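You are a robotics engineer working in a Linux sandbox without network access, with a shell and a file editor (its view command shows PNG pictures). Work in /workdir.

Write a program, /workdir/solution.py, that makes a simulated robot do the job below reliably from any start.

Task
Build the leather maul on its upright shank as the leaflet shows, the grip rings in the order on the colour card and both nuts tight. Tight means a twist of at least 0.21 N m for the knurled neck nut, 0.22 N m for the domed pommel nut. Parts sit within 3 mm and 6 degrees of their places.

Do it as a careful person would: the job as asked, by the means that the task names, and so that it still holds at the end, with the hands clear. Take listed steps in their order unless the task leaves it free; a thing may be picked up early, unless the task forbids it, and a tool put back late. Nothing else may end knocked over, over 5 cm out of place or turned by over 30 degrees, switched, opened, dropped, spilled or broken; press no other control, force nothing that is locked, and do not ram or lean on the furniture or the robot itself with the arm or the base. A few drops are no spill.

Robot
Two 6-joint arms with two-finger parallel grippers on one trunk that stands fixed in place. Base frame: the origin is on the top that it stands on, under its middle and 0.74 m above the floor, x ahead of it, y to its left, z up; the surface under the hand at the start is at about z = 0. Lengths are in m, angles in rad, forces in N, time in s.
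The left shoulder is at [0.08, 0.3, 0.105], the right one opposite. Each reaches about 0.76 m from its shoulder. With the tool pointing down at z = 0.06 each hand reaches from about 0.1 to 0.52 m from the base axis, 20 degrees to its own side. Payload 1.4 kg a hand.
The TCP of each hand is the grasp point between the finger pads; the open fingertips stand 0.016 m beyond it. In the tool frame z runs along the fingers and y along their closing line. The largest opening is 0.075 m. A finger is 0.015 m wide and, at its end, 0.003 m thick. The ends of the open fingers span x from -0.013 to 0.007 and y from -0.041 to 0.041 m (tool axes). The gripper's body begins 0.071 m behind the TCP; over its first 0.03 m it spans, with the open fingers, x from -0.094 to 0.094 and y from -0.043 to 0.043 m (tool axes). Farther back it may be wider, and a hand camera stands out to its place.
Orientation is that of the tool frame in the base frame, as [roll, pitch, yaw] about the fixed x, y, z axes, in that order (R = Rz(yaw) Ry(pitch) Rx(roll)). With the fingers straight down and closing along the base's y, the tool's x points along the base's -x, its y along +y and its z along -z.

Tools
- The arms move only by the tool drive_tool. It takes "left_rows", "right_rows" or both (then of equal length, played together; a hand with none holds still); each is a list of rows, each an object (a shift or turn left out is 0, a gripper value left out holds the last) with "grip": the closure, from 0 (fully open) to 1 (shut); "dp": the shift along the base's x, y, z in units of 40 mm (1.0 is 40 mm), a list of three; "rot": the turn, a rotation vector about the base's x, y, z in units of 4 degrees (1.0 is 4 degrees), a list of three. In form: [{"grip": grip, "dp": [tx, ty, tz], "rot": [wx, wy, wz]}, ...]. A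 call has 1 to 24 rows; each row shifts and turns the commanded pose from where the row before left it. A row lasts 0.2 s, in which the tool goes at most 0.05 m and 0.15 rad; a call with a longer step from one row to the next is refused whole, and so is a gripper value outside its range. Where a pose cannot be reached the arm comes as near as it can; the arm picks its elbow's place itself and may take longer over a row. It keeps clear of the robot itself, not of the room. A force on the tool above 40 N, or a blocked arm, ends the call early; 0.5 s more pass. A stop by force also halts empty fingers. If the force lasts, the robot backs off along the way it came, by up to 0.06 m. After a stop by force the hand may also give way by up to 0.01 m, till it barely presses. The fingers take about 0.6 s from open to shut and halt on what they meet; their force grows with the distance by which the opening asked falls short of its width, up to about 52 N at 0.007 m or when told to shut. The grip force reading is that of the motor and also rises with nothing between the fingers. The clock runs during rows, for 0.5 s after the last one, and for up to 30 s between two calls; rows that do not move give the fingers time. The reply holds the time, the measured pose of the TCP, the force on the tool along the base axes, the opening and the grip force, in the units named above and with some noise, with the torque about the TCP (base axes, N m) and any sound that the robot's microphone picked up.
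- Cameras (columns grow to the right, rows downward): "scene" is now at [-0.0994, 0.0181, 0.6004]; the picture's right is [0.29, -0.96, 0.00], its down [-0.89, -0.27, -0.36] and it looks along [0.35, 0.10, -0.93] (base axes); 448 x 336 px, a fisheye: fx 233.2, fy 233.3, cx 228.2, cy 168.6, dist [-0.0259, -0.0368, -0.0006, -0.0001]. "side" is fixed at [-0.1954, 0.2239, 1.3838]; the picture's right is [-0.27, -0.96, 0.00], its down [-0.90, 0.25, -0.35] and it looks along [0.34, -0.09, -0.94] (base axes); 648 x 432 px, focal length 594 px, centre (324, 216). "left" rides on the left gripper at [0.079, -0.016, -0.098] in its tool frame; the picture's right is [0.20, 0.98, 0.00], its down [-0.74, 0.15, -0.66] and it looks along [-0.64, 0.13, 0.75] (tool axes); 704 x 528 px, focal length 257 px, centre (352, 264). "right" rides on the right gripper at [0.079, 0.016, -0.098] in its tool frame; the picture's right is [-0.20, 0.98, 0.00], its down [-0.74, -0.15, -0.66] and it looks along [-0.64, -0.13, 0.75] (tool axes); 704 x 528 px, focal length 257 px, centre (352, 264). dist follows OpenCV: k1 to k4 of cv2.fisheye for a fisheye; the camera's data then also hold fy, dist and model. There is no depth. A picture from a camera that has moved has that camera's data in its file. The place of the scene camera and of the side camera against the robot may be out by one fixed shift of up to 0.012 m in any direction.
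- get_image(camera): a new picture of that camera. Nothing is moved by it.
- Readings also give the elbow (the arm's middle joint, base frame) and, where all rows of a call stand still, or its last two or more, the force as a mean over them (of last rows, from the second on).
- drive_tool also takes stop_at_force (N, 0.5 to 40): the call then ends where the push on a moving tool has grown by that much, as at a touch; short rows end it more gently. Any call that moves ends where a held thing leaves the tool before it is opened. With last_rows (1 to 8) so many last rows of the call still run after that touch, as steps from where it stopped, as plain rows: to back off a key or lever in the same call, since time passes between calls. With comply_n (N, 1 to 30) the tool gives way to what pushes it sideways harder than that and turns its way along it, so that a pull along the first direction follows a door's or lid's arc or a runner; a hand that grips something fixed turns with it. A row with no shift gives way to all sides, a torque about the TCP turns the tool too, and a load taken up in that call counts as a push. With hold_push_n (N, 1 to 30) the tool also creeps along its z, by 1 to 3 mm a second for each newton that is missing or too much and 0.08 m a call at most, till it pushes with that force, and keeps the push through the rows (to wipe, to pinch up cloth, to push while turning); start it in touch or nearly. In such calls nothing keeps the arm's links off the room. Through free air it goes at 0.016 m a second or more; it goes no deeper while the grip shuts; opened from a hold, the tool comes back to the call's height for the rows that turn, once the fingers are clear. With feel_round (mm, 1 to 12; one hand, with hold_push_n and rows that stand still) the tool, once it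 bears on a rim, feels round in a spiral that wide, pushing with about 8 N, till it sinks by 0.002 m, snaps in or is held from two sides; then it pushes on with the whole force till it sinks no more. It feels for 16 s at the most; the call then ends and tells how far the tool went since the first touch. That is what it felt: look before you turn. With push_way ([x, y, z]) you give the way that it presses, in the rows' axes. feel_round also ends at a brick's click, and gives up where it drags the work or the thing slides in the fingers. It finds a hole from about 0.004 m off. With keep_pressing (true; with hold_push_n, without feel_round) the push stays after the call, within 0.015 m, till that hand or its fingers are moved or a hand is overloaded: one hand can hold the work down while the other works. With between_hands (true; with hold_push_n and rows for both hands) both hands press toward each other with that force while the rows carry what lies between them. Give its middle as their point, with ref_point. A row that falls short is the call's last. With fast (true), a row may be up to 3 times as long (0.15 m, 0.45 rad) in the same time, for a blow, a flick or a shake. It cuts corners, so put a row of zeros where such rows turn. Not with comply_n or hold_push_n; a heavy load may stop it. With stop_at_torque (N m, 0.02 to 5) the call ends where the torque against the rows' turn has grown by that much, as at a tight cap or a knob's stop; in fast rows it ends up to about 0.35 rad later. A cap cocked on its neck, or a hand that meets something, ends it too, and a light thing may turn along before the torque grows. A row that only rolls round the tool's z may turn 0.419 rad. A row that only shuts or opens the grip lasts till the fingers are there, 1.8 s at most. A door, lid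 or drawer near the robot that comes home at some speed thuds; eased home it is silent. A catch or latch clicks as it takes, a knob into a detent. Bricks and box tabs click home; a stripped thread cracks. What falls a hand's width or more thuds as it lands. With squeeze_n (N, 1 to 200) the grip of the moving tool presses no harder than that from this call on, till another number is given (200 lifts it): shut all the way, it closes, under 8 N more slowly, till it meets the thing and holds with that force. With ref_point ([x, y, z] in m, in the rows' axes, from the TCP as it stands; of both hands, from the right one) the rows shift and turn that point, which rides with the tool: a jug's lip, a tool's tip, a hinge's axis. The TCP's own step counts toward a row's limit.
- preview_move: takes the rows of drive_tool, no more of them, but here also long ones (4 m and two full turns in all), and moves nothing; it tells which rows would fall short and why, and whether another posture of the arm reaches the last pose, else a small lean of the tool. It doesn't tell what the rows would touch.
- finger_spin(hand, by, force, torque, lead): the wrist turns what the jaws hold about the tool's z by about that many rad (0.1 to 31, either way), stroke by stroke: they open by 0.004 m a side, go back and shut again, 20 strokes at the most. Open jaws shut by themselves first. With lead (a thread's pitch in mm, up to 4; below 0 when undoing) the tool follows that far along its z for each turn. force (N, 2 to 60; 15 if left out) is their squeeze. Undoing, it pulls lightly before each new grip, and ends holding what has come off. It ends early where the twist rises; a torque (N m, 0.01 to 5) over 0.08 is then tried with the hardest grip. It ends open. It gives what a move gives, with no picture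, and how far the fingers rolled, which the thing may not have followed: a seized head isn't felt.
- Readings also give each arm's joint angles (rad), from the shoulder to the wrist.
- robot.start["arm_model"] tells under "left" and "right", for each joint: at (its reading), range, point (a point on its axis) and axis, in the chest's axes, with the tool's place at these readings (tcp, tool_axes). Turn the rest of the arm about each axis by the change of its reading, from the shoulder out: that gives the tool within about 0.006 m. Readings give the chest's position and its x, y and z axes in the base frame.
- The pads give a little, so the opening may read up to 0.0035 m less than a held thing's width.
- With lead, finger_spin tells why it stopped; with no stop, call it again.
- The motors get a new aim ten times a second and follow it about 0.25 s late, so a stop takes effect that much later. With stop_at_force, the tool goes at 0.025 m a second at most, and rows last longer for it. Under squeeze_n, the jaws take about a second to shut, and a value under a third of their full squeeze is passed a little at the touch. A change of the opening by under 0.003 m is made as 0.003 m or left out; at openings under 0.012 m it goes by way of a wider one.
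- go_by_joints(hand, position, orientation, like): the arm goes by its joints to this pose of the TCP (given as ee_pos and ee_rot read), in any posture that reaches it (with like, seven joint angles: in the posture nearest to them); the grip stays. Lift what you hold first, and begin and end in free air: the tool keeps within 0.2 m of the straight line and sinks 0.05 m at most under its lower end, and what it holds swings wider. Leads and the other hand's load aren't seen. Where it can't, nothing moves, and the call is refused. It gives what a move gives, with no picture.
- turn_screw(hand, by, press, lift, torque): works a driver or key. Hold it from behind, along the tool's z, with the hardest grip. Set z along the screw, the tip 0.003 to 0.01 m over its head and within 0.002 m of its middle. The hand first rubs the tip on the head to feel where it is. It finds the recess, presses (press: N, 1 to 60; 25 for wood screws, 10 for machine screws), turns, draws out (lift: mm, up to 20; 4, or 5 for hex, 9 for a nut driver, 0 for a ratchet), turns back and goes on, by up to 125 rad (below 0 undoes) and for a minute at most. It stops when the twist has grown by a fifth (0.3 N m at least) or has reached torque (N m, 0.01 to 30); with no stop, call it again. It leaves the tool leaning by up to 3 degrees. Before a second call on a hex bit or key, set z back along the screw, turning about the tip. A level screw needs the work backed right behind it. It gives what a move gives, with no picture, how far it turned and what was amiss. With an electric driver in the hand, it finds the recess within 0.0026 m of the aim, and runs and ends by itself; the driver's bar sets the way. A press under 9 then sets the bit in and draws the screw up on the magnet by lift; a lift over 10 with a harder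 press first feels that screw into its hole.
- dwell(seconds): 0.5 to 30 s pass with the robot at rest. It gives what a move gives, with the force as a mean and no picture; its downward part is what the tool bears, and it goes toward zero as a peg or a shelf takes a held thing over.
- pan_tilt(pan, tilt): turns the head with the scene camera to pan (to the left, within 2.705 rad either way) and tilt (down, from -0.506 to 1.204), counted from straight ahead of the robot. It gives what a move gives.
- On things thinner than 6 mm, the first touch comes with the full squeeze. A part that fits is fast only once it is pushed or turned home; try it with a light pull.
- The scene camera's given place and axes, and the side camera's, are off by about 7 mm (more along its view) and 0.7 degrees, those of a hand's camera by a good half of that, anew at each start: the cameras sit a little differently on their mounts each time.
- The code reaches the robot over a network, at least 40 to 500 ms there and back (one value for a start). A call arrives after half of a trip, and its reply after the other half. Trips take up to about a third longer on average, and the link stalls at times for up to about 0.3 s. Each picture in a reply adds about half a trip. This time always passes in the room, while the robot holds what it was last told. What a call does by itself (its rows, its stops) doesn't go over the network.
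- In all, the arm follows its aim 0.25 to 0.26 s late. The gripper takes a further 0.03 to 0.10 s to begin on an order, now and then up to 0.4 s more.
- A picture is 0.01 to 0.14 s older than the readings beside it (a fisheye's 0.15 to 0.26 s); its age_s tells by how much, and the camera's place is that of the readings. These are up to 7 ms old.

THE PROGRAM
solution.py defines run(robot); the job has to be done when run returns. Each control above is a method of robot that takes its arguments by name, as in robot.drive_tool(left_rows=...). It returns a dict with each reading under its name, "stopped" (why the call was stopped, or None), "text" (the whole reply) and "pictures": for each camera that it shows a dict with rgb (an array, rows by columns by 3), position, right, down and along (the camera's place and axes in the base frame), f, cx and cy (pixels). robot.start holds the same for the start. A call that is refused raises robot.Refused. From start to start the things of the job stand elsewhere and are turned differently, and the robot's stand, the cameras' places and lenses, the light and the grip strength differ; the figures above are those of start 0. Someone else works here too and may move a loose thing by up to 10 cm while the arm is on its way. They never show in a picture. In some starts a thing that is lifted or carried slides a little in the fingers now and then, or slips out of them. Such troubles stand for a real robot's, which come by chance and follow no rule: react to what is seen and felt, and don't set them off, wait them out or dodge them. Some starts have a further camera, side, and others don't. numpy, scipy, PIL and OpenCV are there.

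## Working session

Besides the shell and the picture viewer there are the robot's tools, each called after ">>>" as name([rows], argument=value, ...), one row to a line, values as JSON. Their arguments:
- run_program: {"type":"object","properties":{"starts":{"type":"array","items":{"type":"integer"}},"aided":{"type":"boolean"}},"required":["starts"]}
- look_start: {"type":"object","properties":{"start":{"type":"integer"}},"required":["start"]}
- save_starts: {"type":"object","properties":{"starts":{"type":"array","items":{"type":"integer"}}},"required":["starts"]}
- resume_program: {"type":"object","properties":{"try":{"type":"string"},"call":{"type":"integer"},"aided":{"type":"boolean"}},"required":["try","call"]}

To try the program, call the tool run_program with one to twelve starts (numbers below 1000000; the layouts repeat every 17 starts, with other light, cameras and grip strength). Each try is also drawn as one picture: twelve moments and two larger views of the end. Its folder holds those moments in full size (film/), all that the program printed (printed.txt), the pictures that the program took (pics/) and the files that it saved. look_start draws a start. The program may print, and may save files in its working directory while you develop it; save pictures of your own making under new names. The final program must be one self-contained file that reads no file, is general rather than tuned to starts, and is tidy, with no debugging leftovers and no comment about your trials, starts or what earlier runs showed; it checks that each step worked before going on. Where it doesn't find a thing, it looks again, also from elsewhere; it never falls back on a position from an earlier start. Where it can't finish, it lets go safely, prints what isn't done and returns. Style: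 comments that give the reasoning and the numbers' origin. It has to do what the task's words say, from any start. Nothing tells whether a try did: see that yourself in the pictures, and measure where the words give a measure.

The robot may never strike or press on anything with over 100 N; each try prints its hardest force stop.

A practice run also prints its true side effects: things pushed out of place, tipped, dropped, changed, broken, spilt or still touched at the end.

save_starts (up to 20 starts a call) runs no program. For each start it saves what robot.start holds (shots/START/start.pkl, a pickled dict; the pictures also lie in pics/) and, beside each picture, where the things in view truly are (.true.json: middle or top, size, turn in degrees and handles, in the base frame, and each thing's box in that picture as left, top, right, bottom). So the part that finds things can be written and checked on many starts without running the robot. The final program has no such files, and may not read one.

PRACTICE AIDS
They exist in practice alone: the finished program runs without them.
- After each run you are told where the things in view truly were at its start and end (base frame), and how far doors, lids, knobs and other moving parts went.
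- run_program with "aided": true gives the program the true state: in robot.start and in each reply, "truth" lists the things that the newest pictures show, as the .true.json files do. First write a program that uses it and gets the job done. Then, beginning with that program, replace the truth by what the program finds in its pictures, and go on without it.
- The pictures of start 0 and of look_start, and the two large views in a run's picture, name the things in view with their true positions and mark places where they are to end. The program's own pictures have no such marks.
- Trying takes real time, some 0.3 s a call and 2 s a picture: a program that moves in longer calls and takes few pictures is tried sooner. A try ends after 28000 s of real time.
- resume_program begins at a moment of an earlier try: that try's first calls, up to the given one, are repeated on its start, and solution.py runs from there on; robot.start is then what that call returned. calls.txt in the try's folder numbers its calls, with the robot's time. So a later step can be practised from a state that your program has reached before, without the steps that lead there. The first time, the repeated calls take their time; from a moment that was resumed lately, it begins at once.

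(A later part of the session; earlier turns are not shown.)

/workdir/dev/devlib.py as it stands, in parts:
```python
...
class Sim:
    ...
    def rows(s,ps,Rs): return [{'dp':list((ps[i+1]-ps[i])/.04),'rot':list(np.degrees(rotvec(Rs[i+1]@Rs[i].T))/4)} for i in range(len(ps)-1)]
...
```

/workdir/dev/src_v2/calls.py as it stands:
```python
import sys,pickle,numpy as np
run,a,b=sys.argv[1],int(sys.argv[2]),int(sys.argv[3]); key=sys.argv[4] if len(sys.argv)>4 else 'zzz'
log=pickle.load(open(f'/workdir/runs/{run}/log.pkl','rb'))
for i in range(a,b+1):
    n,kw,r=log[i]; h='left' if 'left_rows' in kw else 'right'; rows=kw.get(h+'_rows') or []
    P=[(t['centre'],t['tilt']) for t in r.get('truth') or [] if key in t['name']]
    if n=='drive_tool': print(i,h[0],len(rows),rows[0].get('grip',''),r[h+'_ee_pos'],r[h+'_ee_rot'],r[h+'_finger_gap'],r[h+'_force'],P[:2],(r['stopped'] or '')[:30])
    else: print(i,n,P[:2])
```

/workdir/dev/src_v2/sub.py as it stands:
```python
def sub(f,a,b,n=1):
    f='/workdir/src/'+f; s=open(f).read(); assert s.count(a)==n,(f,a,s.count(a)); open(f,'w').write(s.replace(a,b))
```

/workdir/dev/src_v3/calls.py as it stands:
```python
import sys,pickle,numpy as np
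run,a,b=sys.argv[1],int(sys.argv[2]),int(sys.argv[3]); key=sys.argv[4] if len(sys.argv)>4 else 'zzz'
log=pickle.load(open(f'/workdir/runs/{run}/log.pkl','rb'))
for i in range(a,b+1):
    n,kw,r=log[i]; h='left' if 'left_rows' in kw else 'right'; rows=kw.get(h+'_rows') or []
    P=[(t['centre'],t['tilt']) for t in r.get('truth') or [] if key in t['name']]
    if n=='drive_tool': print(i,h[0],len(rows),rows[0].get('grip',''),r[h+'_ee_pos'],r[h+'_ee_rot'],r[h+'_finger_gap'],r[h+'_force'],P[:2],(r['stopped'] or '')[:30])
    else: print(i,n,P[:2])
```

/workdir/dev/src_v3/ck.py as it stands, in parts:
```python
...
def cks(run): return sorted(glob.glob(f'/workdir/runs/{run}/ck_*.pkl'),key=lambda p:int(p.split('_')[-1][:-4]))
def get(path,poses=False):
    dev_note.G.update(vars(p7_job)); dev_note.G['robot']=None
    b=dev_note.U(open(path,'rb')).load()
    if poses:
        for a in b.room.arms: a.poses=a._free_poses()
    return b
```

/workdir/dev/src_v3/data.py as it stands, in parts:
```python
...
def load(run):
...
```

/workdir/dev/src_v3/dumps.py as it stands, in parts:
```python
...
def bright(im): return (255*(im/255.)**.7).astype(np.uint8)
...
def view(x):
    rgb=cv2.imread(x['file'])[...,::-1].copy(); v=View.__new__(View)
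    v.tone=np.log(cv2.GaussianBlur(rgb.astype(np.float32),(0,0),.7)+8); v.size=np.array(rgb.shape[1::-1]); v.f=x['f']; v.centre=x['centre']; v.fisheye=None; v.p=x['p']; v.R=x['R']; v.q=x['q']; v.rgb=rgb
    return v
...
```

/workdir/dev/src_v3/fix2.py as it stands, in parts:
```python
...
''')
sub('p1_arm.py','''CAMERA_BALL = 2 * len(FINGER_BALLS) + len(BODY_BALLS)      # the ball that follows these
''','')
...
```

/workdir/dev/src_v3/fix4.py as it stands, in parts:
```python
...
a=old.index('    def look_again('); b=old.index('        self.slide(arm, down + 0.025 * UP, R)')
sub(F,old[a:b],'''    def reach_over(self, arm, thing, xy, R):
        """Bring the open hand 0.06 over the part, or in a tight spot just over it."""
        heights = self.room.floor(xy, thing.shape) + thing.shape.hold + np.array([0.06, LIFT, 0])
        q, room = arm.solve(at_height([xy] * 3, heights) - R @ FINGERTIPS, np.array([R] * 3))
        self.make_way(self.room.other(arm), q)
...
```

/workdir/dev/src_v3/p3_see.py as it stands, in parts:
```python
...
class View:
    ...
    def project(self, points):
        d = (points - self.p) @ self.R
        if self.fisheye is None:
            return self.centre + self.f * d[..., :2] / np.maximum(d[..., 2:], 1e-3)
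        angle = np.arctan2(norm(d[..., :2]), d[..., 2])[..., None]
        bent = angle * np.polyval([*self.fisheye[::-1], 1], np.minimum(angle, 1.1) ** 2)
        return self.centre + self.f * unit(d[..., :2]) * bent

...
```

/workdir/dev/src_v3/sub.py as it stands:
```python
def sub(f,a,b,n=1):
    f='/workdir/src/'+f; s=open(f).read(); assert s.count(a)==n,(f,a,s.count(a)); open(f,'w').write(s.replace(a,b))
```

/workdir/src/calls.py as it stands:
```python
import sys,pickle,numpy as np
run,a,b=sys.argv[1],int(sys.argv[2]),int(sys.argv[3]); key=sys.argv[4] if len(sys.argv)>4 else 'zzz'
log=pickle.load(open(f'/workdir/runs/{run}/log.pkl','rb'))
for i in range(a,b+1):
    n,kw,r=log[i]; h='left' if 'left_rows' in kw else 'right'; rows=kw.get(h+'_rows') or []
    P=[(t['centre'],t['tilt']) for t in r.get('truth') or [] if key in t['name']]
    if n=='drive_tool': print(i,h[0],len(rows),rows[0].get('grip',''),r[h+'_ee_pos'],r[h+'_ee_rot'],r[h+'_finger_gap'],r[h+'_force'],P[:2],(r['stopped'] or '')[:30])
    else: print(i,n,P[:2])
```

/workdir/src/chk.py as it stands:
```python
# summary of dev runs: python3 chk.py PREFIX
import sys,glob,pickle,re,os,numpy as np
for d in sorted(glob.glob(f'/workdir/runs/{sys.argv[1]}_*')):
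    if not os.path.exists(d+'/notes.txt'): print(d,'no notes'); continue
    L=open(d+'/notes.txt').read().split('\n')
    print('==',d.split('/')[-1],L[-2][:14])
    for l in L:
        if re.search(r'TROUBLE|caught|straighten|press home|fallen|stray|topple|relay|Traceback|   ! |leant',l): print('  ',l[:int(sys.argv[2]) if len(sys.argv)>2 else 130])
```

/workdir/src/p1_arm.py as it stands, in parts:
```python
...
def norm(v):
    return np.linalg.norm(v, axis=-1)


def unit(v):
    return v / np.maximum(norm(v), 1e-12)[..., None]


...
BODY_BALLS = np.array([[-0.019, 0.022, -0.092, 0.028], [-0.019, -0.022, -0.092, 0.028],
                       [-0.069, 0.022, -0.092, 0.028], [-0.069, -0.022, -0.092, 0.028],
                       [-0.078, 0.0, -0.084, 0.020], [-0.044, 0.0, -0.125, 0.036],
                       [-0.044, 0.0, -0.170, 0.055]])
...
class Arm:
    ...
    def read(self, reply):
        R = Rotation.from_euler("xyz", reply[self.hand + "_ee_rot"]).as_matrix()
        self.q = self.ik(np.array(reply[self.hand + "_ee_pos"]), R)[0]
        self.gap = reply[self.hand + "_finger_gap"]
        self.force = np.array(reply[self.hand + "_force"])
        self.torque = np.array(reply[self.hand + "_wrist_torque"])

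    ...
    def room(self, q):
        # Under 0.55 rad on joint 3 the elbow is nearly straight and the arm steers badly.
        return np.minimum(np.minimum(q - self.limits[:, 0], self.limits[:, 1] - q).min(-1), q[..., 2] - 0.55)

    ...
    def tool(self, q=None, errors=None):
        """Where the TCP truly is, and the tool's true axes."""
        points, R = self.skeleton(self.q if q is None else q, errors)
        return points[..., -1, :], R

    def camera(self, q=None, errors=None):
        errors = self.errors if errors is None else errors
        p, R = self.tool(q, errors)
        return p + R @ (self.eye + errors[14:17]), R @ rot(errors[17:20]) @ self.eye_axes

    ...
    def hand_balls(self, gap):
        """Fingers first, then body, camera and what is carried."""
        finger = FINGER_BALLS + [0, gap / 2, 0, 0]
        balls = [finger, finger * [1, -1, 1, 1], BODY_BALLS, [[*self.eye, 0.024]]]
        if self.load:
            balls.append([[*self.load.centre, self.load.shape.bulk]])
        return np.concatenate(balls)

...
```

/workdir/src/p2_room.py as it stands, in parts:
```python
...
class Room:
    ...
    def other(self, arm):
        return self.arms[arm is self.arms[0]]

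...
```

```bash
cd /workdir/src; sed -n '/#370\]/,/#385\]/p' ../runs/043_start155/notes.txt | cut -c1-200; python3 calls.py 043_start155 370 385 shank | cut -c1-170; python3 chk.py 043 | sed -n '/start162/,$p' | head -30; cat moved.py
```

```text
[592s #370]    rise 0.0 0.801 this view 0.0 0.801
[592s #370] checkpoint 4
[592s #370] assigned [0. 4. 8. 5. 7. 2. 1. 2. 4. 0.]
[592s #370] plan 4 ring [ 0.4  -0.04] -0.107 right
[592s #370] relay [ 0.4  -0.04] [0.42 0.  ] [  3.86  10.   -60.8   10.  ]
[604s #377] take ring left 4 10 off [ 0.7  -0.47  0.29] map [-0.26  0.2 ]
[607s #379] gap 30.4
[610s #380] carry [13, 1, 8] 0.007
[621s #385]    ! drive_tool stopped in row 5 (left hand): the force on the tool passed its limit at 40 N (the readings are from after the stop); the commanded pose is now the measured one
370 get_image [([0.33, 0.01, 0.11], 0)]
371 l 1 0.36 [0.2736, 0.0536, 0.1624] [-3.128, 0.586, 2.348] 0.0504 [-0.8, -0.1, -0.7] [([0.33, 0.01, 0.11], 0)] 
372 l 9  [0.2944, 0.0993, 0.3342] [-3.071, 0.899, 2.607] 0.0473 [-0.7, 0.5, -1.1] [([0.33, 0.01, 0.11], 0)] 
373 l 16  [0.3955, -0.0495, 0.0856] [-3.08, 0.223, -3.03] 0.0473 [-3.4, 3.0, -1.2] [([0.33, 0.01, 0.11], 0)] 
374 get_image [([0.33, 0.01, 0.11], 0)]
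375 l 4  [0.393, -0.0533, 0.0419] [-3.103, 0.215, -3.041] 0.0473 [0.9, -0.9, 0.9] [([0.33, 0.01, 0.11], 0)] 
376 l 2  [0.3948, -0.0526, 0.0456] [-3.094, 0.215, -3.035] 0.0473 [-0.9, -0.1, -0.3] [([0.33, 0.01, 0.11], 0)] 
377 l 4  [0.3958, -0.0534, 0.0222] [-3.089, 0.22, -3.033] 0.0473 [1.2, -1.4, 1.5] [([0.33, 0.01, 0.11], 0)] 
378 l 1 1.0 [0.3959, -0.0535, 0.0261] [-3.082, 0.223, -3.032] 0.0304 [-1.3, 0.3, -0.2] [([0.33, 0.01, 0.11], 0)] 
379 l 4  [0.3971, -0.0531, 0.0669] [-3.078, 0.227, -3.03] 0.0304 [-0.6, 1.7, -0.3] [([0.33, 0.01, 0.11], 0)] 
380 r 11  [0.2034, -0.3668, 0.2828] [-3.133, 0.834, 2.693] 0.0751 [0.5, 1.5, 0.9] [([0.33, 0.01, 0.11], 0)] 
381 l 14  [0.2558, -0.1129, 0.0759] [3.138, 0.232, 2.113] 0.0304 [0.8, 0.8, -0.3] [([0.33, 0.01, 0.11], 0)] 
382 l 2  [0.2539, -0.1152, 0.0726] [-3.133, 0.237, 2.112] 0.0304 [0.7, -0.8, 0.1] [([0.33, 0.01, 0.11], 0)] 
383 l 11  [0.371, -0.0353, 0.0654] [-3.056, 0.203, 2.14] 0.0304 [-11.8, -5.9, -1.2] [([0.343, 0.017, 0.112], 9)] 
384 l 6  [0.3849, -0.0258, 0.0631] [-3.073, 0.211, 2.152] 0.0304 [-16.6, -13.0, 13.8] [([0.347, 0.02, 0.112], 12)] 
385 l 5  [0.4836, 0.0201, 0.0297] [3.012, 0.3, 2.072] 0.0304 [2.0, -1.2, 0.5] [([0.444, 0.08, 0.022], 100)] stopped in row 5 (left hand): 
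== 043_start162 [1493s #874]  
   [611s #351] caught [ 0.26  0.19 66.02] 5.535 [0.2 0.  0.8]
   [641s #368] straighten 7.5
   [650s #371] straighten 7.7
   [660s #375] straighten 7.5
   [908s #537] relay [0.41 0.02] [0.42 0.  ] [ 38.4   10.   -60.82  10.  ]
   [1016s #596] TROUBLE the left arm finds no free way
   [1164s #694]    ! drive_tool stopped in row 8 (left hand): the held thing left the tool; the commanded pose is now the measured on
   [1164s #694] TROUBLE the left arm was stopped (stopped in row 8 (left hand): the held thing left the tool; the commanded pose is n
== 043_start164 [1584s #908]  
   [335s #160] TROUBLE the fingers did not close on the wide washer
   [410s #202] relay [ 0.16 -0.26] [ 0.2  -0.24] [-20.2  -28.   -32.77 -28.  ]
== 043_start165 [1385s #863]  
   [777s #485] relay [ 0.14 -0.33] [ 0.22 -0.34] [-52.14 -35.   -91.07 -35.  ]
   [787s #490] TROUBLE the ring is no longer where it was
   [797s #494] relay [ 0.14 -0.32] [ 0.22 -0.34] [-47.47 -35.   -91.07 -35.  ]
== 043_start169 [1523s #904]  
   [680s #387] caught [-0.4  -0.24 73.29] 6.699 [-0.1 -1.   0.7]
   [716s #406] straighten 7.2
   [727s #410] straighten 7.6
   [738s #414] straighten 7.2
   [912s #520] relay [ 0.16 -0.37] [ 0.22 -0.34] [-77.69 -10.   -21.01 -10.  ]
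import sys,pickle,numpy as np
for run in sys.argv[1:]:
    log=pickle.load(open(f'/workdir/runs/{run}/log.pkl','rb')); seen=[]; print(run)
    for i,(n,kw,r) in enumerate(log):
        for t in r.get('truth') or []:
            c=np.array(t['centre'])
            if c[2]<t['size'][2]/2+.002 and not any(np.linalg.norm(c-s)<.012 for s in seen):
                seen.append(c)
                if i>55: print('  ',i,t['name'],c,t['tilt'])
```

```bash
cd /workdir/src; cat > t41.py <<'E'
import glob,pickle,numpy as np
M=[]
for d in sorted(glob.glob('/workdir/runs/0[234]*/log.pkl')):
    try: log=pickle.load(open(d,'rb'))
    except Exception: continue
    last=log[0][2]
    for i,(n,kw,r) in enumerate(log[1:],1):
        if n=='drive_tool' and not r['stopped'] and 'out of reach' not in r['text'] and 'left_ee_pos' in last:
            h='left' if 'left_rows' in kw else 'right'; rows=kw[h+'_rows']
            dp=sum((np.array(x.get('dp',[0,0,0])) for x in rows),np.zeros(3))*.04
            if any('dp' in x for x in rows) and rows[-1]=={}:
                m=np.linalg.norm(dp-(np.array(r[h+'_ee_pos'])-last[h+'_ee_pos']))
                M.append((round(m*1e3,1),d.split('/')[-2],i,len(rows),r[h+'_force'],r[h+'_finger_gap']))
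        if 'left_ee_pos' in r: last=r
m=np.array([x[0] for x in M]); print(len(m),np.percentile(m,[50,90,99,99.9]))
for x in sorted(M,reverse=True)[:32]: print(x)
E
python3 t41.py
```

```text
18361 [ 1.8    4.1   12.9   20.364]
(np.float64(54.4), '043_start155', 383, 11, [-11.8, -5.9, -1.2], 0.0304)
(np.float64(45.2), '043_start155', 384, 6, [-16.6, -13.0, 13.8], 0.0304)
(np.float64(29.7), '034_start121', 85, 7, [-3.9, -4.9, 9.9], 0.0555)
(np.float64(28.0), '034_start121', 86, 7, [-8.4, -10.0, 15.7], 0.0555)
(np.float64(27.5), '023_start0', 148, 6, [-0.3, 0.1, -0.3], 0.0745)
(np.float64(26.6), '043_start162', 57, 4, [-1.4, 1.8, -2.6], 0.055)
(np.float64(25.4), '020_start3', 570, 4, [-0.6, 0.0, -2.2], 0.0353)
(np.float64(24.4), '020_start3', 93, 4, [1.5, 0.3, -2.3], 0.0446)
(np.float64(22.8), '023_start21', 688, 4, [0.4, 0.2, -1.7], 0.0354)
(np.float64(22.1), '023_start0', 679, 4, [0.4, 0.0, -3.2], 0.0353)
(np.float64(21.9), '029_start36', 42, 5, [-1.3, -0.1, -0.7], 0.0486)
(np.float64(21.9), '024_start42', 60, 4, [-0.5, 0.1, -3.2], 0.0554)
(np.float64(21.3), '043_start169', 681, 4, [0.1, 0.1, -1.6], 0.0308)
(np.float64(21.1), '024_start47', 109, 4, [0.4, -0.4, -2.0], 0.0448)
(np.float64(21.0), '024_start42', 550, 4, [-0.7, -0.5, -1.1], 0.0304)
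(np.float64(20.9), '023_start19', 689, 4, [0.6, 1.1, -1.6], 0.0352)
(np.float64(20.8), '031_start60', 192, 4, [-0.3, -1.4, -1.8], 0.0445)
(np.float64(20.7), '021_start0', 138, 4, [0.4, -0.6, -0.7], 0.0319)
(np.float64(20.4), '043_start153', 63, 4, [0.5, 0.4, -2.7], 0.0554)
(np.float64(20.3), '025_start43', 60, 4, [-1.1, -0.3, -3.2], 0.0551)
(np.float64(20.1), '025_start45', 636, 4, [0.0, 0.8, -2.4], 0.0353)
(np.float64(20.0), '024_start42', 619, 4, [-0.1, -0.1, -2.5], 0.0354)
(np.float64(20.0), '023_start21', 132, 4, [-0.1, 0.1, -0.9], 0.0325)
(np.float64(19.7), '043_start165', 686, 4, [-0.7, 1.0, -1.7], 0.0352)
(np.float64(19.6), '021_start0', 57, 4, [0.5, 0.0, -1.2], 0.0555)
(np.float64(19.4), '024_start50', 652, 4, [-0.2, -0.8, -2.3], 0.035)
(np.float64(19.4), '023_start19', 449, 4, [0.2, 2.4, 0.4], 0.0306)
(np.float64(19.3), '031_start63', 577, 4, [0.5, 0.1, -1.1], 0.0308)
(np.float64(19.2), '024_start38', 695, 4, [0.9, 0.7, -1.0], 0.0306)
(np.float64(19.1), '025_start38', 587, 4, [3.6, -1.9, -0.7], 0.0308)
(np.float64(19.0), '024_start38', 330, 2, [-19.3, -4.5, 14.1], 0.0474)
(np.float64(18.8), '034_start121', 84, 7, [-3.2, -2.4, 3.7], 0.0555)
```

```bash
cd /workdir/src; cat dumps.py | head -30; cat ck.py; ls ../runs/043_start165/pics | head -5
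```

```text
import sys,glob,pickle,os
from p7_job import *
sys.path[:0]=['/workdir/dev']
from mont import mont,save
np.set_printoptions(precision=2,suppress=True,linewidth=190)
SHP={s.name:s for s in ORDER}
def bright(im): return (255*(im/255.)**.7).astype(np.uint8)
def load(run):
    d='/workdir/runs/'+run; D=pickle.load(open(d+'/dumps.pkl','rb'))
    files=sorted([f for f in glob.glob(d+'/pics/*.png') if not os.path.basename(f).startswith('000')],key=lambda f:int(os.path.basename(f).split('_')[0]))
    log=pickle.load(open(d+'/log.pkl','rb'))
    files=files[len(files)-sum(len(r['pictures']) for n,kw,r in log[1:]):]
    for x in D: x['file']=files[x['pic']-1]; x['run']=run; assert x['hand'] in x['file']
    return D
def view(x):
    rgb=cv2.imread(x['file'])[...,::-1].copy(); v=View.__new__(View)
    v.tone=np.log(cv2.GaussianBlur(rgb.astype(np.float32),(0,0),.7)+8); v.size=np.array(rgb.shape[1::-1]); v.f=x['f']; v.centre=x['centre']; v.fisheye=None; v.p=x['p']; v.R=x['R']; v.q=x['q']; v.rgb=rgb
    return v
def flat(v,c,w=.035,lo=-.045,hi=.035,px=.00025):
    """upright plane through c facing the camera"""
    a=v.across(c); xs=np.arange(-w,w,px); zs=np.arange(hi,lo,-px)
    P=c+xs[None,:,None]*a+zs[:,None,None]*UP
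    im=bright(sample(v.rgb,v.project(P)))
    def to(Q):
        Q=np.atleast_2d(Q); n=np.cross(a,UP); t=((c-v.p)@n)/((Q-v.p)@n); X=v.p+(Q-v.p)*t[:,None]-c
        return np.c_[(X@a+w)/px,(hi-X[:,2])/px]
    return np.ascontiguousarray(im),to
def dots(im,uv,col):
    for u in uv: cv2.circle(im,(int(round(u[0])),int(round(u[1]))),1,col,-1)
def show_align(x):
import sys,glob,pickle
import p7_job,dev_note
from p7_job import *
def cks(run): return sorted(glob.glob(f'/workdir/runs/{run}/ck_*.pkl'),key=lambda p:int(p.split('_')[-1][:-4]))
def get(path,poses=False):
    dev_note.G.update(vars(p7_job)); dev_note.G['robot']=None
    b=dev_note.U(open(path,'rb')).load()
    if poses:
        for a in b.room.arms: a.poses=a._free_poses()
    return b
000_left.json
000_left.png
000_right.json
000_right.png
000_scene.json
```

```bash
cd /workdir/src; cat > t42.py <<'E'
from dumps import *
import ck
run=sys.argv[1]
D=[x for x in load(run) if x['kind']=='align' and x['hand']!=x['worker']]
b=ck.get(ck.cks(run)[3]); out=[]
sc=[]
for x in D:
    v=view(x); p,R=x['tool']; c=p+R@[0.03,0,-0.11]; uv=v.project(c)
    if 80<uv[0]<620 and 70<uv[1]<400: sc.append((norm(c-v.p),x))
sc.sort(key=lambda t:t[0]); print(len(D),len(sc))
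for _,x in sc[:4]:
    v=view(x); p,R=x['tool']; arm=[a for a in b.room.arms if a.hand==x['worker']][0]; arm.load=None
    im=cv2.resize(bright(v.rgb),None,fx=2,fy=2,interpolation=cv2.INTER_CUBIC)
    for ball in arm.hand_balls(x['gap'])[10:]:
        c=p+R@ball[:3]; uv=v.project(c)*2; r=ball[3]/((c-v.p)@v.R[:,2])*v.f[0]*2
        cv2.circle(im,tuple(int(u) for u in uv),int(r),(0,255,0),1)
    u=(v.project(p+R@[0.0,0,-0.1])*2).astype(int); x0=np.clip(u[0]-300,0,1408-600); y0=np.clip(u[1]-250,0,1056-500)
    out.append(im[y0:y0+500,x0:x0+600])
cv2.imwrite('/workdir/view/a.png',np.vstack([np.hstack(out[:2]),np.hstack(out[2:4])])[...,::-1])
E
python3 t42.py 043_start165
```

```text
16 0Traceback (most recent call last):
  File "/workdir/src/t42.py", line 19, in <module>
    cv2.imwrite('/workdir/view/a.png',np.vstack([np.hstack(out[:2]),np.hstack(out[2:4])])[...,::-1])
                                                 ~~~~~~~~~^^^^^^^^^
    return _nx.concatenate(arrs, 1, dtype=dtype, casting=casting)
           ~~~~~~~~~~~~~~~^^^^^^^^^^^^^^^^^^^^^^^^^^^^^^^^^^^^^^^
ValueError: need at least one array to concatenate
```

View /workdir/view/a.png

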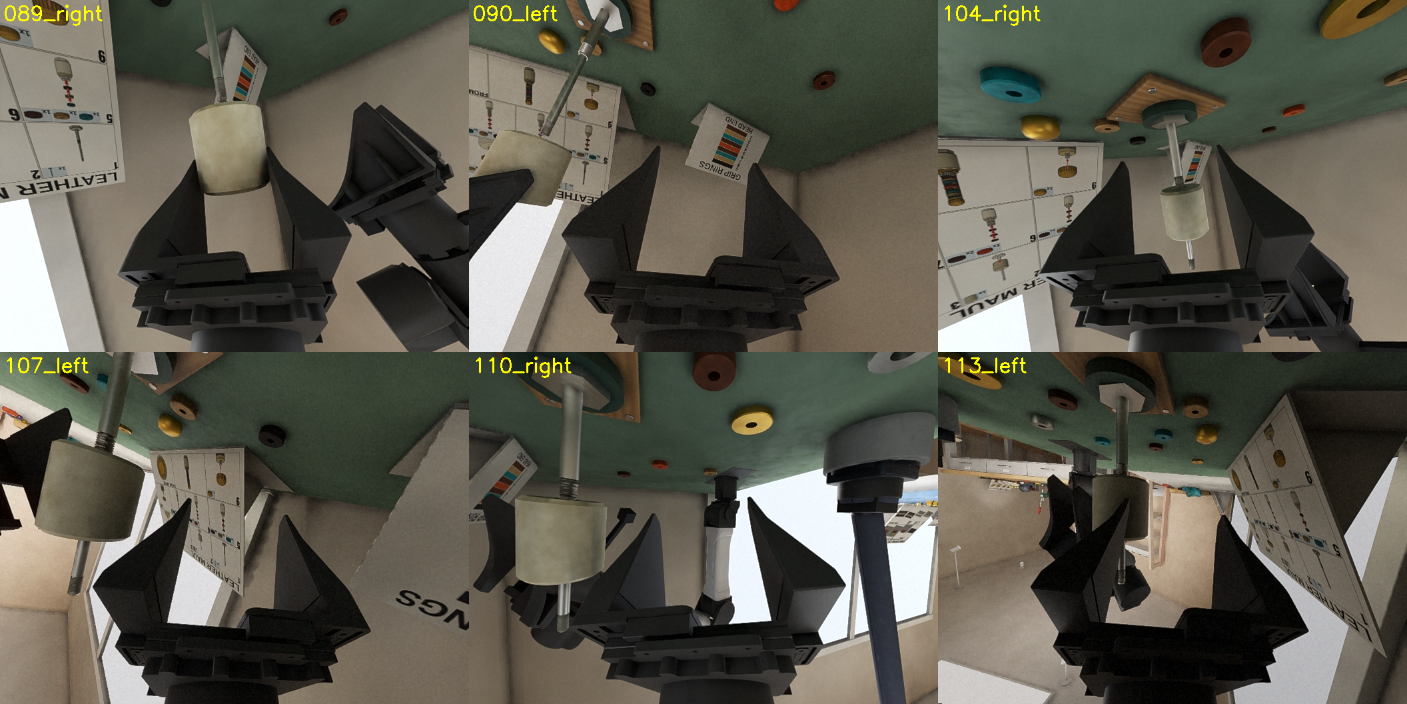

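```bash
cd /workdir/src; cat t32.py | head -24; cat > t42.py <<'E'
from dumps import *
import ck
run=sys.argv[1]; d='/workdir/runs/'+run
b=ck.get(ck.cks(run)[3]); out=[]
log=pickle.load(open(d+'/log.pkl','rb'))
files=sorted([f for f in glob.glob(d+'/pics/*.png') if not os.path.basename(f).startswith('000')],key=lambda f:int(os.path.basename(f).split('_')[0]))
files=files[len(files)-sum(len(r['pictures']) for n,kw,r in log[1:]):]
k=0; sc=[]
for n,kw,r in log[1:]:
    if 'left_ee_pos' in r:
        for a in b.room.arms: a.read(r)
    for cam,pic in r['pictures'].items():
        f=files[k]; k+=1
        if cam=='scene': continue
        me=[a for a in b.room.arms if a.hand==cam][0]; o=b.room.other(me)
        e,E=me.camera(); p,R=o.tool(); c=p+R@[0.04,0,-0.11]; l=(c-e)@E
        if l[2]>0.05 and abs(l[0]/l[2])<1.1 and -.9<l[1]/l[2]<(0.2 if abs(l[0]/l[2])>.75 else -.3): sc.append((l[2]/(abs(unit(c-e)@R[:,1])+.2),f,e,E,p,R,o,o.gap,pic))
sc.sort(key=lambda t:t[0]); print(len(sc))
for _,f,e,E,p,R,o,gap,pic in sc[:6]:
    o.load=None; S=3
    im=cv2.resize(bright(bright(cv2.imread(f))),None,fx=S,fy=S,interpolation=cv2.INTER_CUBIC)
    pr=lambda c:(((c-e)@E)[:2]/((c-e)@E)[2]*pic['f']+[pic['cx'],pic['cy']]+.5)*S
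    for ball in o.hand_balls(gap)[10:]:
        c=p+R@ball[:3]; r=ball[3]/((c-e)@E[:,2])*pic['f']*S
        cv2.circle(im,tuple(int(u) for u in pr(c)),int(r),(0,255,0),1)
    u=pr(p+R@[0.01,0,-0.1]).astype(int); x0=np.clip(u[0]-250,0,704*S-500); y0=np.clip(u[1]-220,0,528*S-440)
    out.append(im[y0:y0+440,x0:x0+500])
cv2.imwrite('/workdir/view/a.png',np.vstack([np.hstack(out[:3]),np.hstack(out[3:6])]))
E
python3 t42.py 043_start155
```

```text
from ck import *
sys.path.insert(0,'/workdir/dev'); import pics
np.set_printoptions(precision=3,suppress=True,linewidth=200)
def views(run,a,z,b):
    log,P=pics.runlog(run) if False else (None,None)
    import json,os
    out=[]
    for f in sorted(glob.glob(f'/workdir/runs/{run}/pics/*.png'),key=lambda f:int(os.path.basename(f).split('_')[0])):
        n,cam=os.path.basename(f)[:-4].split('_')
        if a<=int(n)<=z and cam in('left','right'):
            c=json.load(open(f[:-4]+'.json')); c['rgb']=cv2.cvtColor(cv2.imread(f),cv2.COLOR_BGR2RGB)
            v=View(c,b.room.arms[cam=='right'],b.room.table_colour); v.rgb=c['rgb']; v.n=int(n); out.append(v)
    return out
if __name__=='__main__':
    L=cks('025_start36'); b=get([p for p in L if int(p.split('_')[-1][:-4])>570][0])
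    V=views('025_start36',576,665,b); T=[]
    for v in V[:18]:
        u,w=v.project(np.array([.221,.164,.016])).astype(int)
        im=cv2.getRectSubPix(v.rgb,(110,110),(float(u),float(w))); im=cv2.resize(im,(220,220),interpolation=cv2.INTER_CUBIC)
        cv2.putText(im,f'{v.n}{v.arm.hand[0]}',(2,14),0,.5,(255,255,0)); T.append(im)
    while len(T)%6: T.append(T[0]*0)
    cv2.imwrite('/workdir/view/a.png',np.vstack([np.hstack(T[i:i+6]) for i in range(0,len(T),6)])[...,::-1])
0Traceback (most recent call last):
  File "/workdir/src/t42.py", line 28, in <module>
    cv2.imwrite('/workdir/view/a.png',np.vstack([np.hstack(out[:3]),np.hstack(out[3:6])]))
                                                 ~~~~~~~~~^^^^^^^^^
    return _nx.concatenate(arrs, 1, dtype=dtype, casting=casting)
           ~~~~~~~~~~~~~~~^^^^^^^^^^^^^^^^^^^^^^^^^^^^^^^^^^^^^^^
ValueError: need at least one array to concatenate
```

View /workdir/view/a.png

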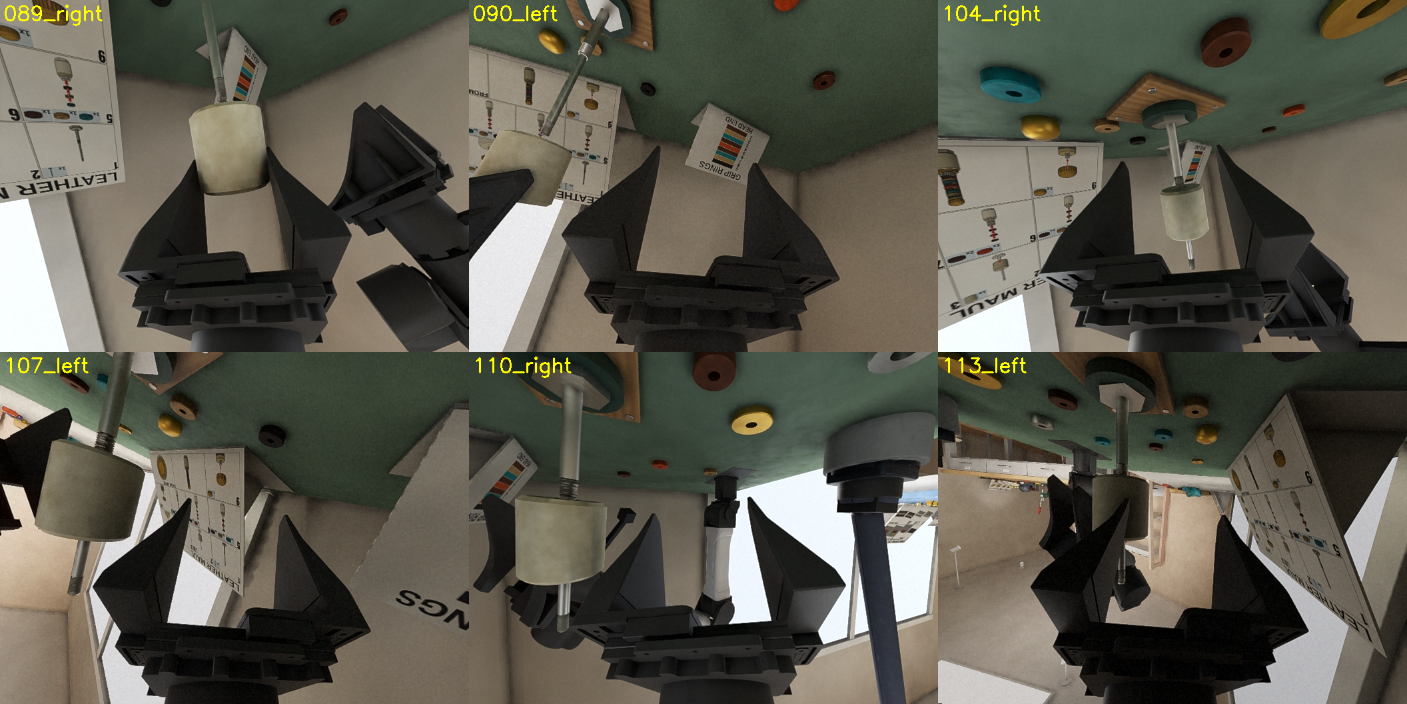

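```bash
cd /workdir/src; sed -i 's/if l\[2\]>0.05 and abs.*: sc.append/if l[2]>0.05 and abs(l[0]\/l[2])<1.25 and -.95<l[1]\/l[2]<(0.9 if abs(l[0]\/l[2])>.95 else -.1): sc.append/' t42.py; sed -i 's/^cv2.imwrite.*/out+=[out[0]*0]*6; cv2.imwrite("\/workdir\/view\/a.png",np.vstack([np.hstack(out[:3]),np.hstack(out[3:6])])); print("written")/' t42.py; for r in 043_start155 043_start165 043_start153 043_start169; do python3 t42.py $r 2>&1 | tail -2 | cut -c1-100; done
```

```text
11
written
25
written
15
written
6
written
```

```bash
cd /workdir/src; python3 t42.py 043_start165
```

```text
25
written
```

View /workdir/view/a.png

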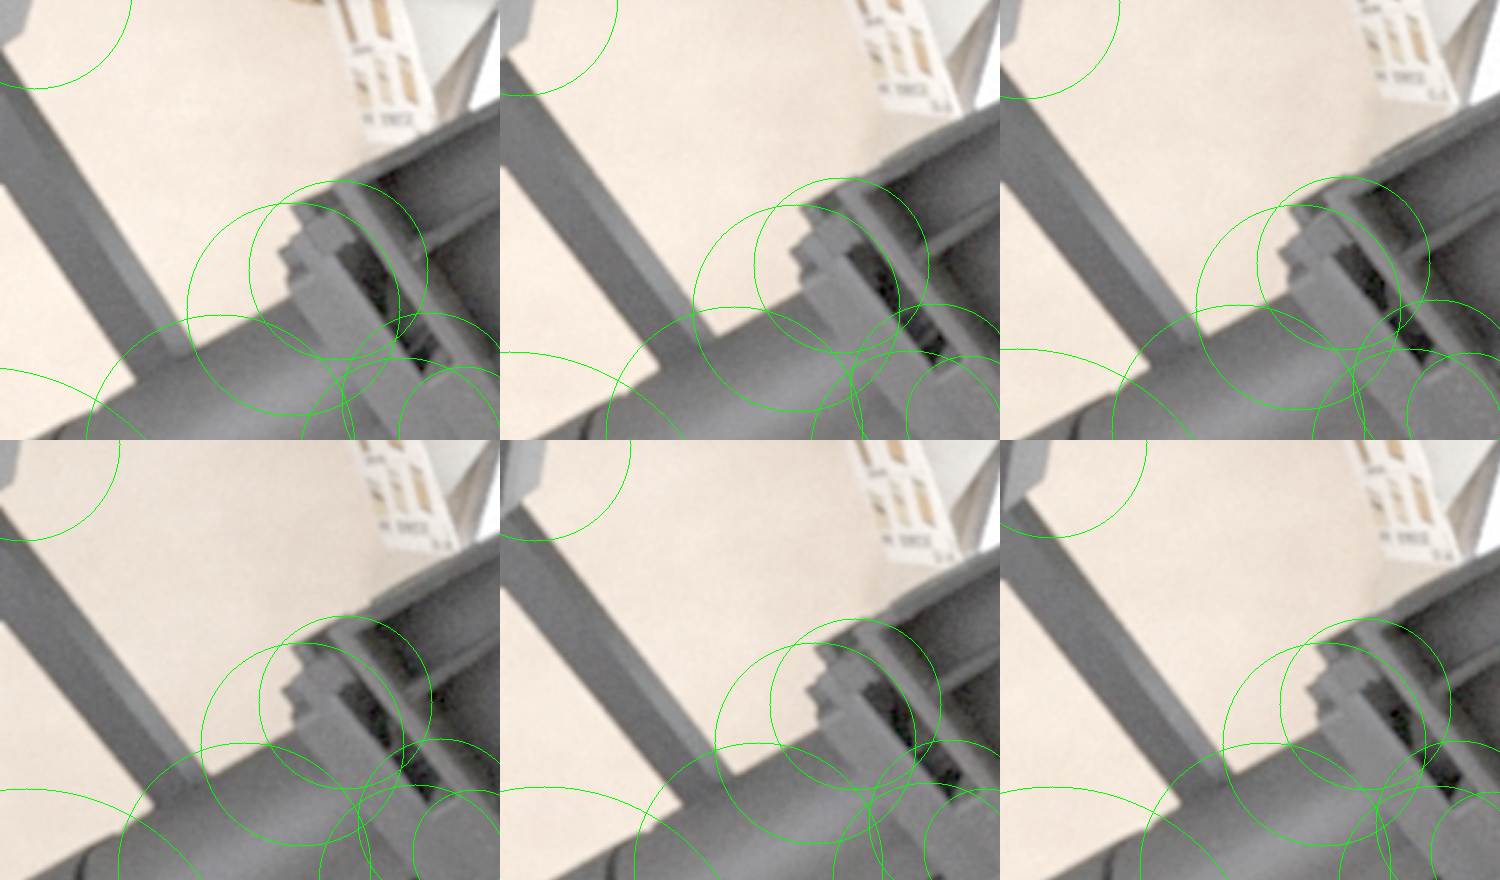

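```bash
cd /workdir/src; python3 - <<'E'
from sub import sub
sub('p1_arm.py','''        balls = [finger, finger * [1, -1, 1, 1], BODY_BALLS, [[*self.eye, 0.024]]]
''','''        stalk = np.linspace([-0.02, 0, -0.125, 0.012], [*self.eye, 0.012], 6)[1:-1] - [0, 0, 0.005, 0]
        balls = [finger, finger * [1, -1, 1, 1], BODY_BALLS, stalk, [[*self.eye, 0.024]]]
''')
E
sed -i 's/S=3/S=1.5/; s/704\*S-500/int(704*S-500)/; s/528\*S-440/int(528*S-440)/; s/in sc\[:6\]/in sc[::max(1,len(sc)\/\/6)][:6]/; s/p+R@\[0.01,0,-0.1\]/p+R@[0.03,0,-0.1]/' t42.py; python3 t42.py 043_start165
```

```text
25
written
```

View /workdir/view/a.png

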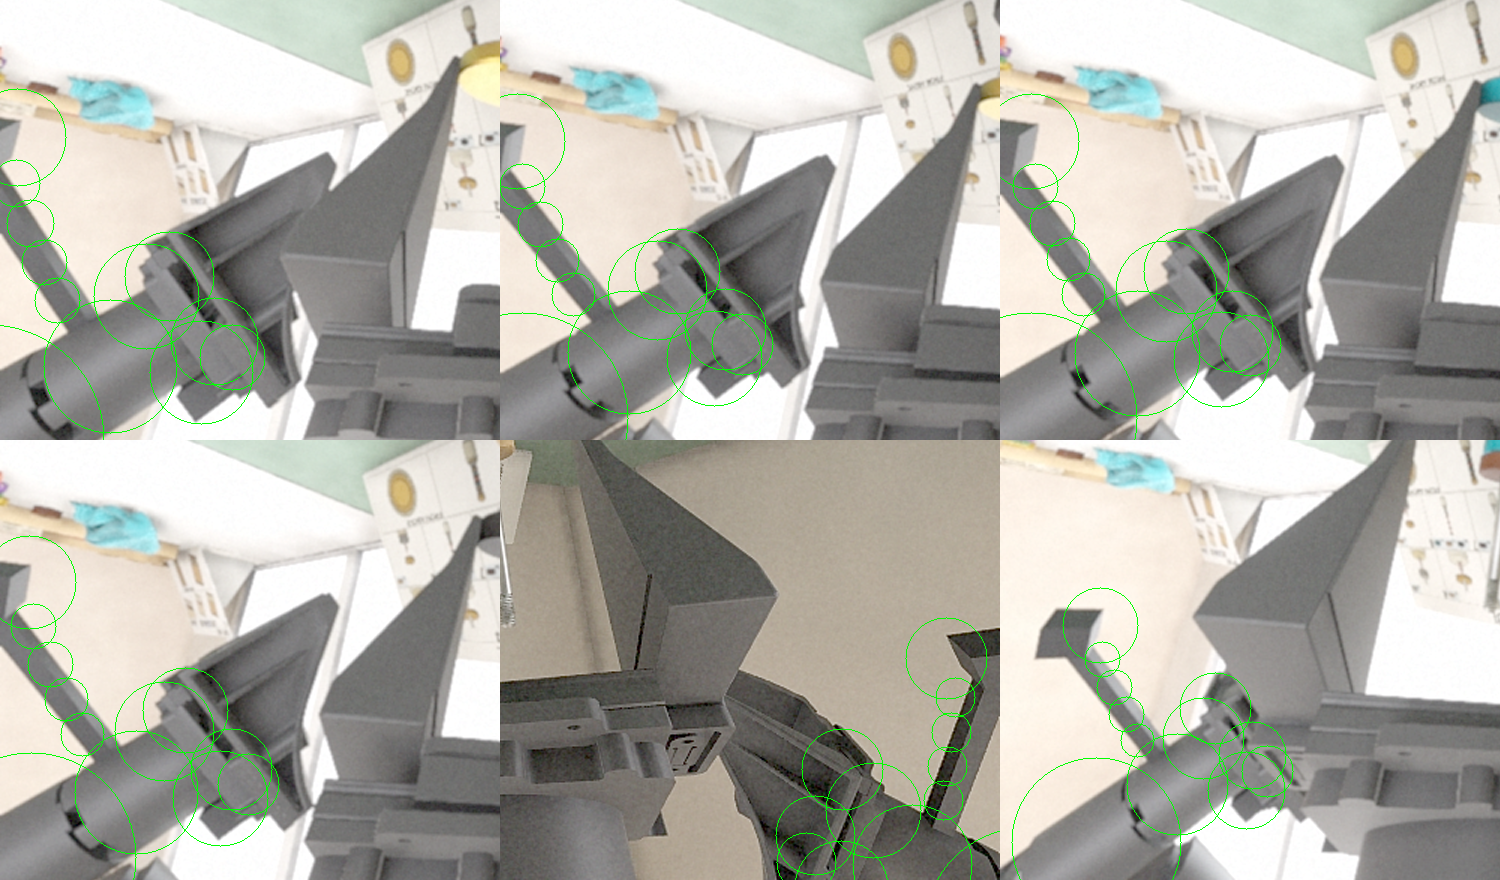

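```bash
cd /workdir/src; python3 - <<'E'
from sub import sub
sub('p1_arm.py','''        stalk = np.linspace([-0.02, 0, -0.125, 0.012], [*self.eye, 0.012], 6)[1:-1] - [0, 0, 0.005, 0]
        balls = [finger, finger * [1, -1, 1, 1], BODY_BALLS, stalk, [[*self.eye, 0.024]]]
''','''        # The camera is a cube behind its lens, on a stalk from the wrist; the other hand's pictures show both.
        camera = self.eye - 0.014 * self.eye_axes[:, 2]
        stalk = np.linspace([-0.02, 0, -0.125, 0.012], [*camera, 0.012], 6)[1:-1]
        balls = [finger, finger * [1, -1, 1, 1], BODY_BALLS, stalk, [[*camera, 0.023]]]
''')
E
sed -i 's/S=1.5/S=1.2/' t42.py; python3 t42.py 043_start153; grep -n "hand_balls\|BODY_BALLS\|FINGER_BALLS" p*.py | cut -c1-150
```

```text
15
written
p1_arm.py:70:FINGER_BALLS = np.array([[-0.003, 0.002, 0.010, 0.009], [-0.005, 0.004, -0.006, 0.012],
p1_arm.py:73:BODY_BALLS = np.array([[-0.019, 0.022, -0.092, 0.028], [-0.019, -0.022, -0.092, 0.028],
p1_arm.py:227:    def hand_balls(self, gap):
p1_arm.py:229:        finger = FINGER_BALLS + [0, gap / 2, 0, 0]
p1_arm.py:233:        balls = [finger, finger * [1, -1, 1, 1], BODY_BALLS, stalk, [[*camera, 0.023]]]
p1_arm.py:241:        hand = self.hand_balls(self.gap if gap is None else gap)
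p2_room.py:137:            working = list(range(2 * len(FINGER_BALLS))) + [hand - 1] * bool(arm.load)
```

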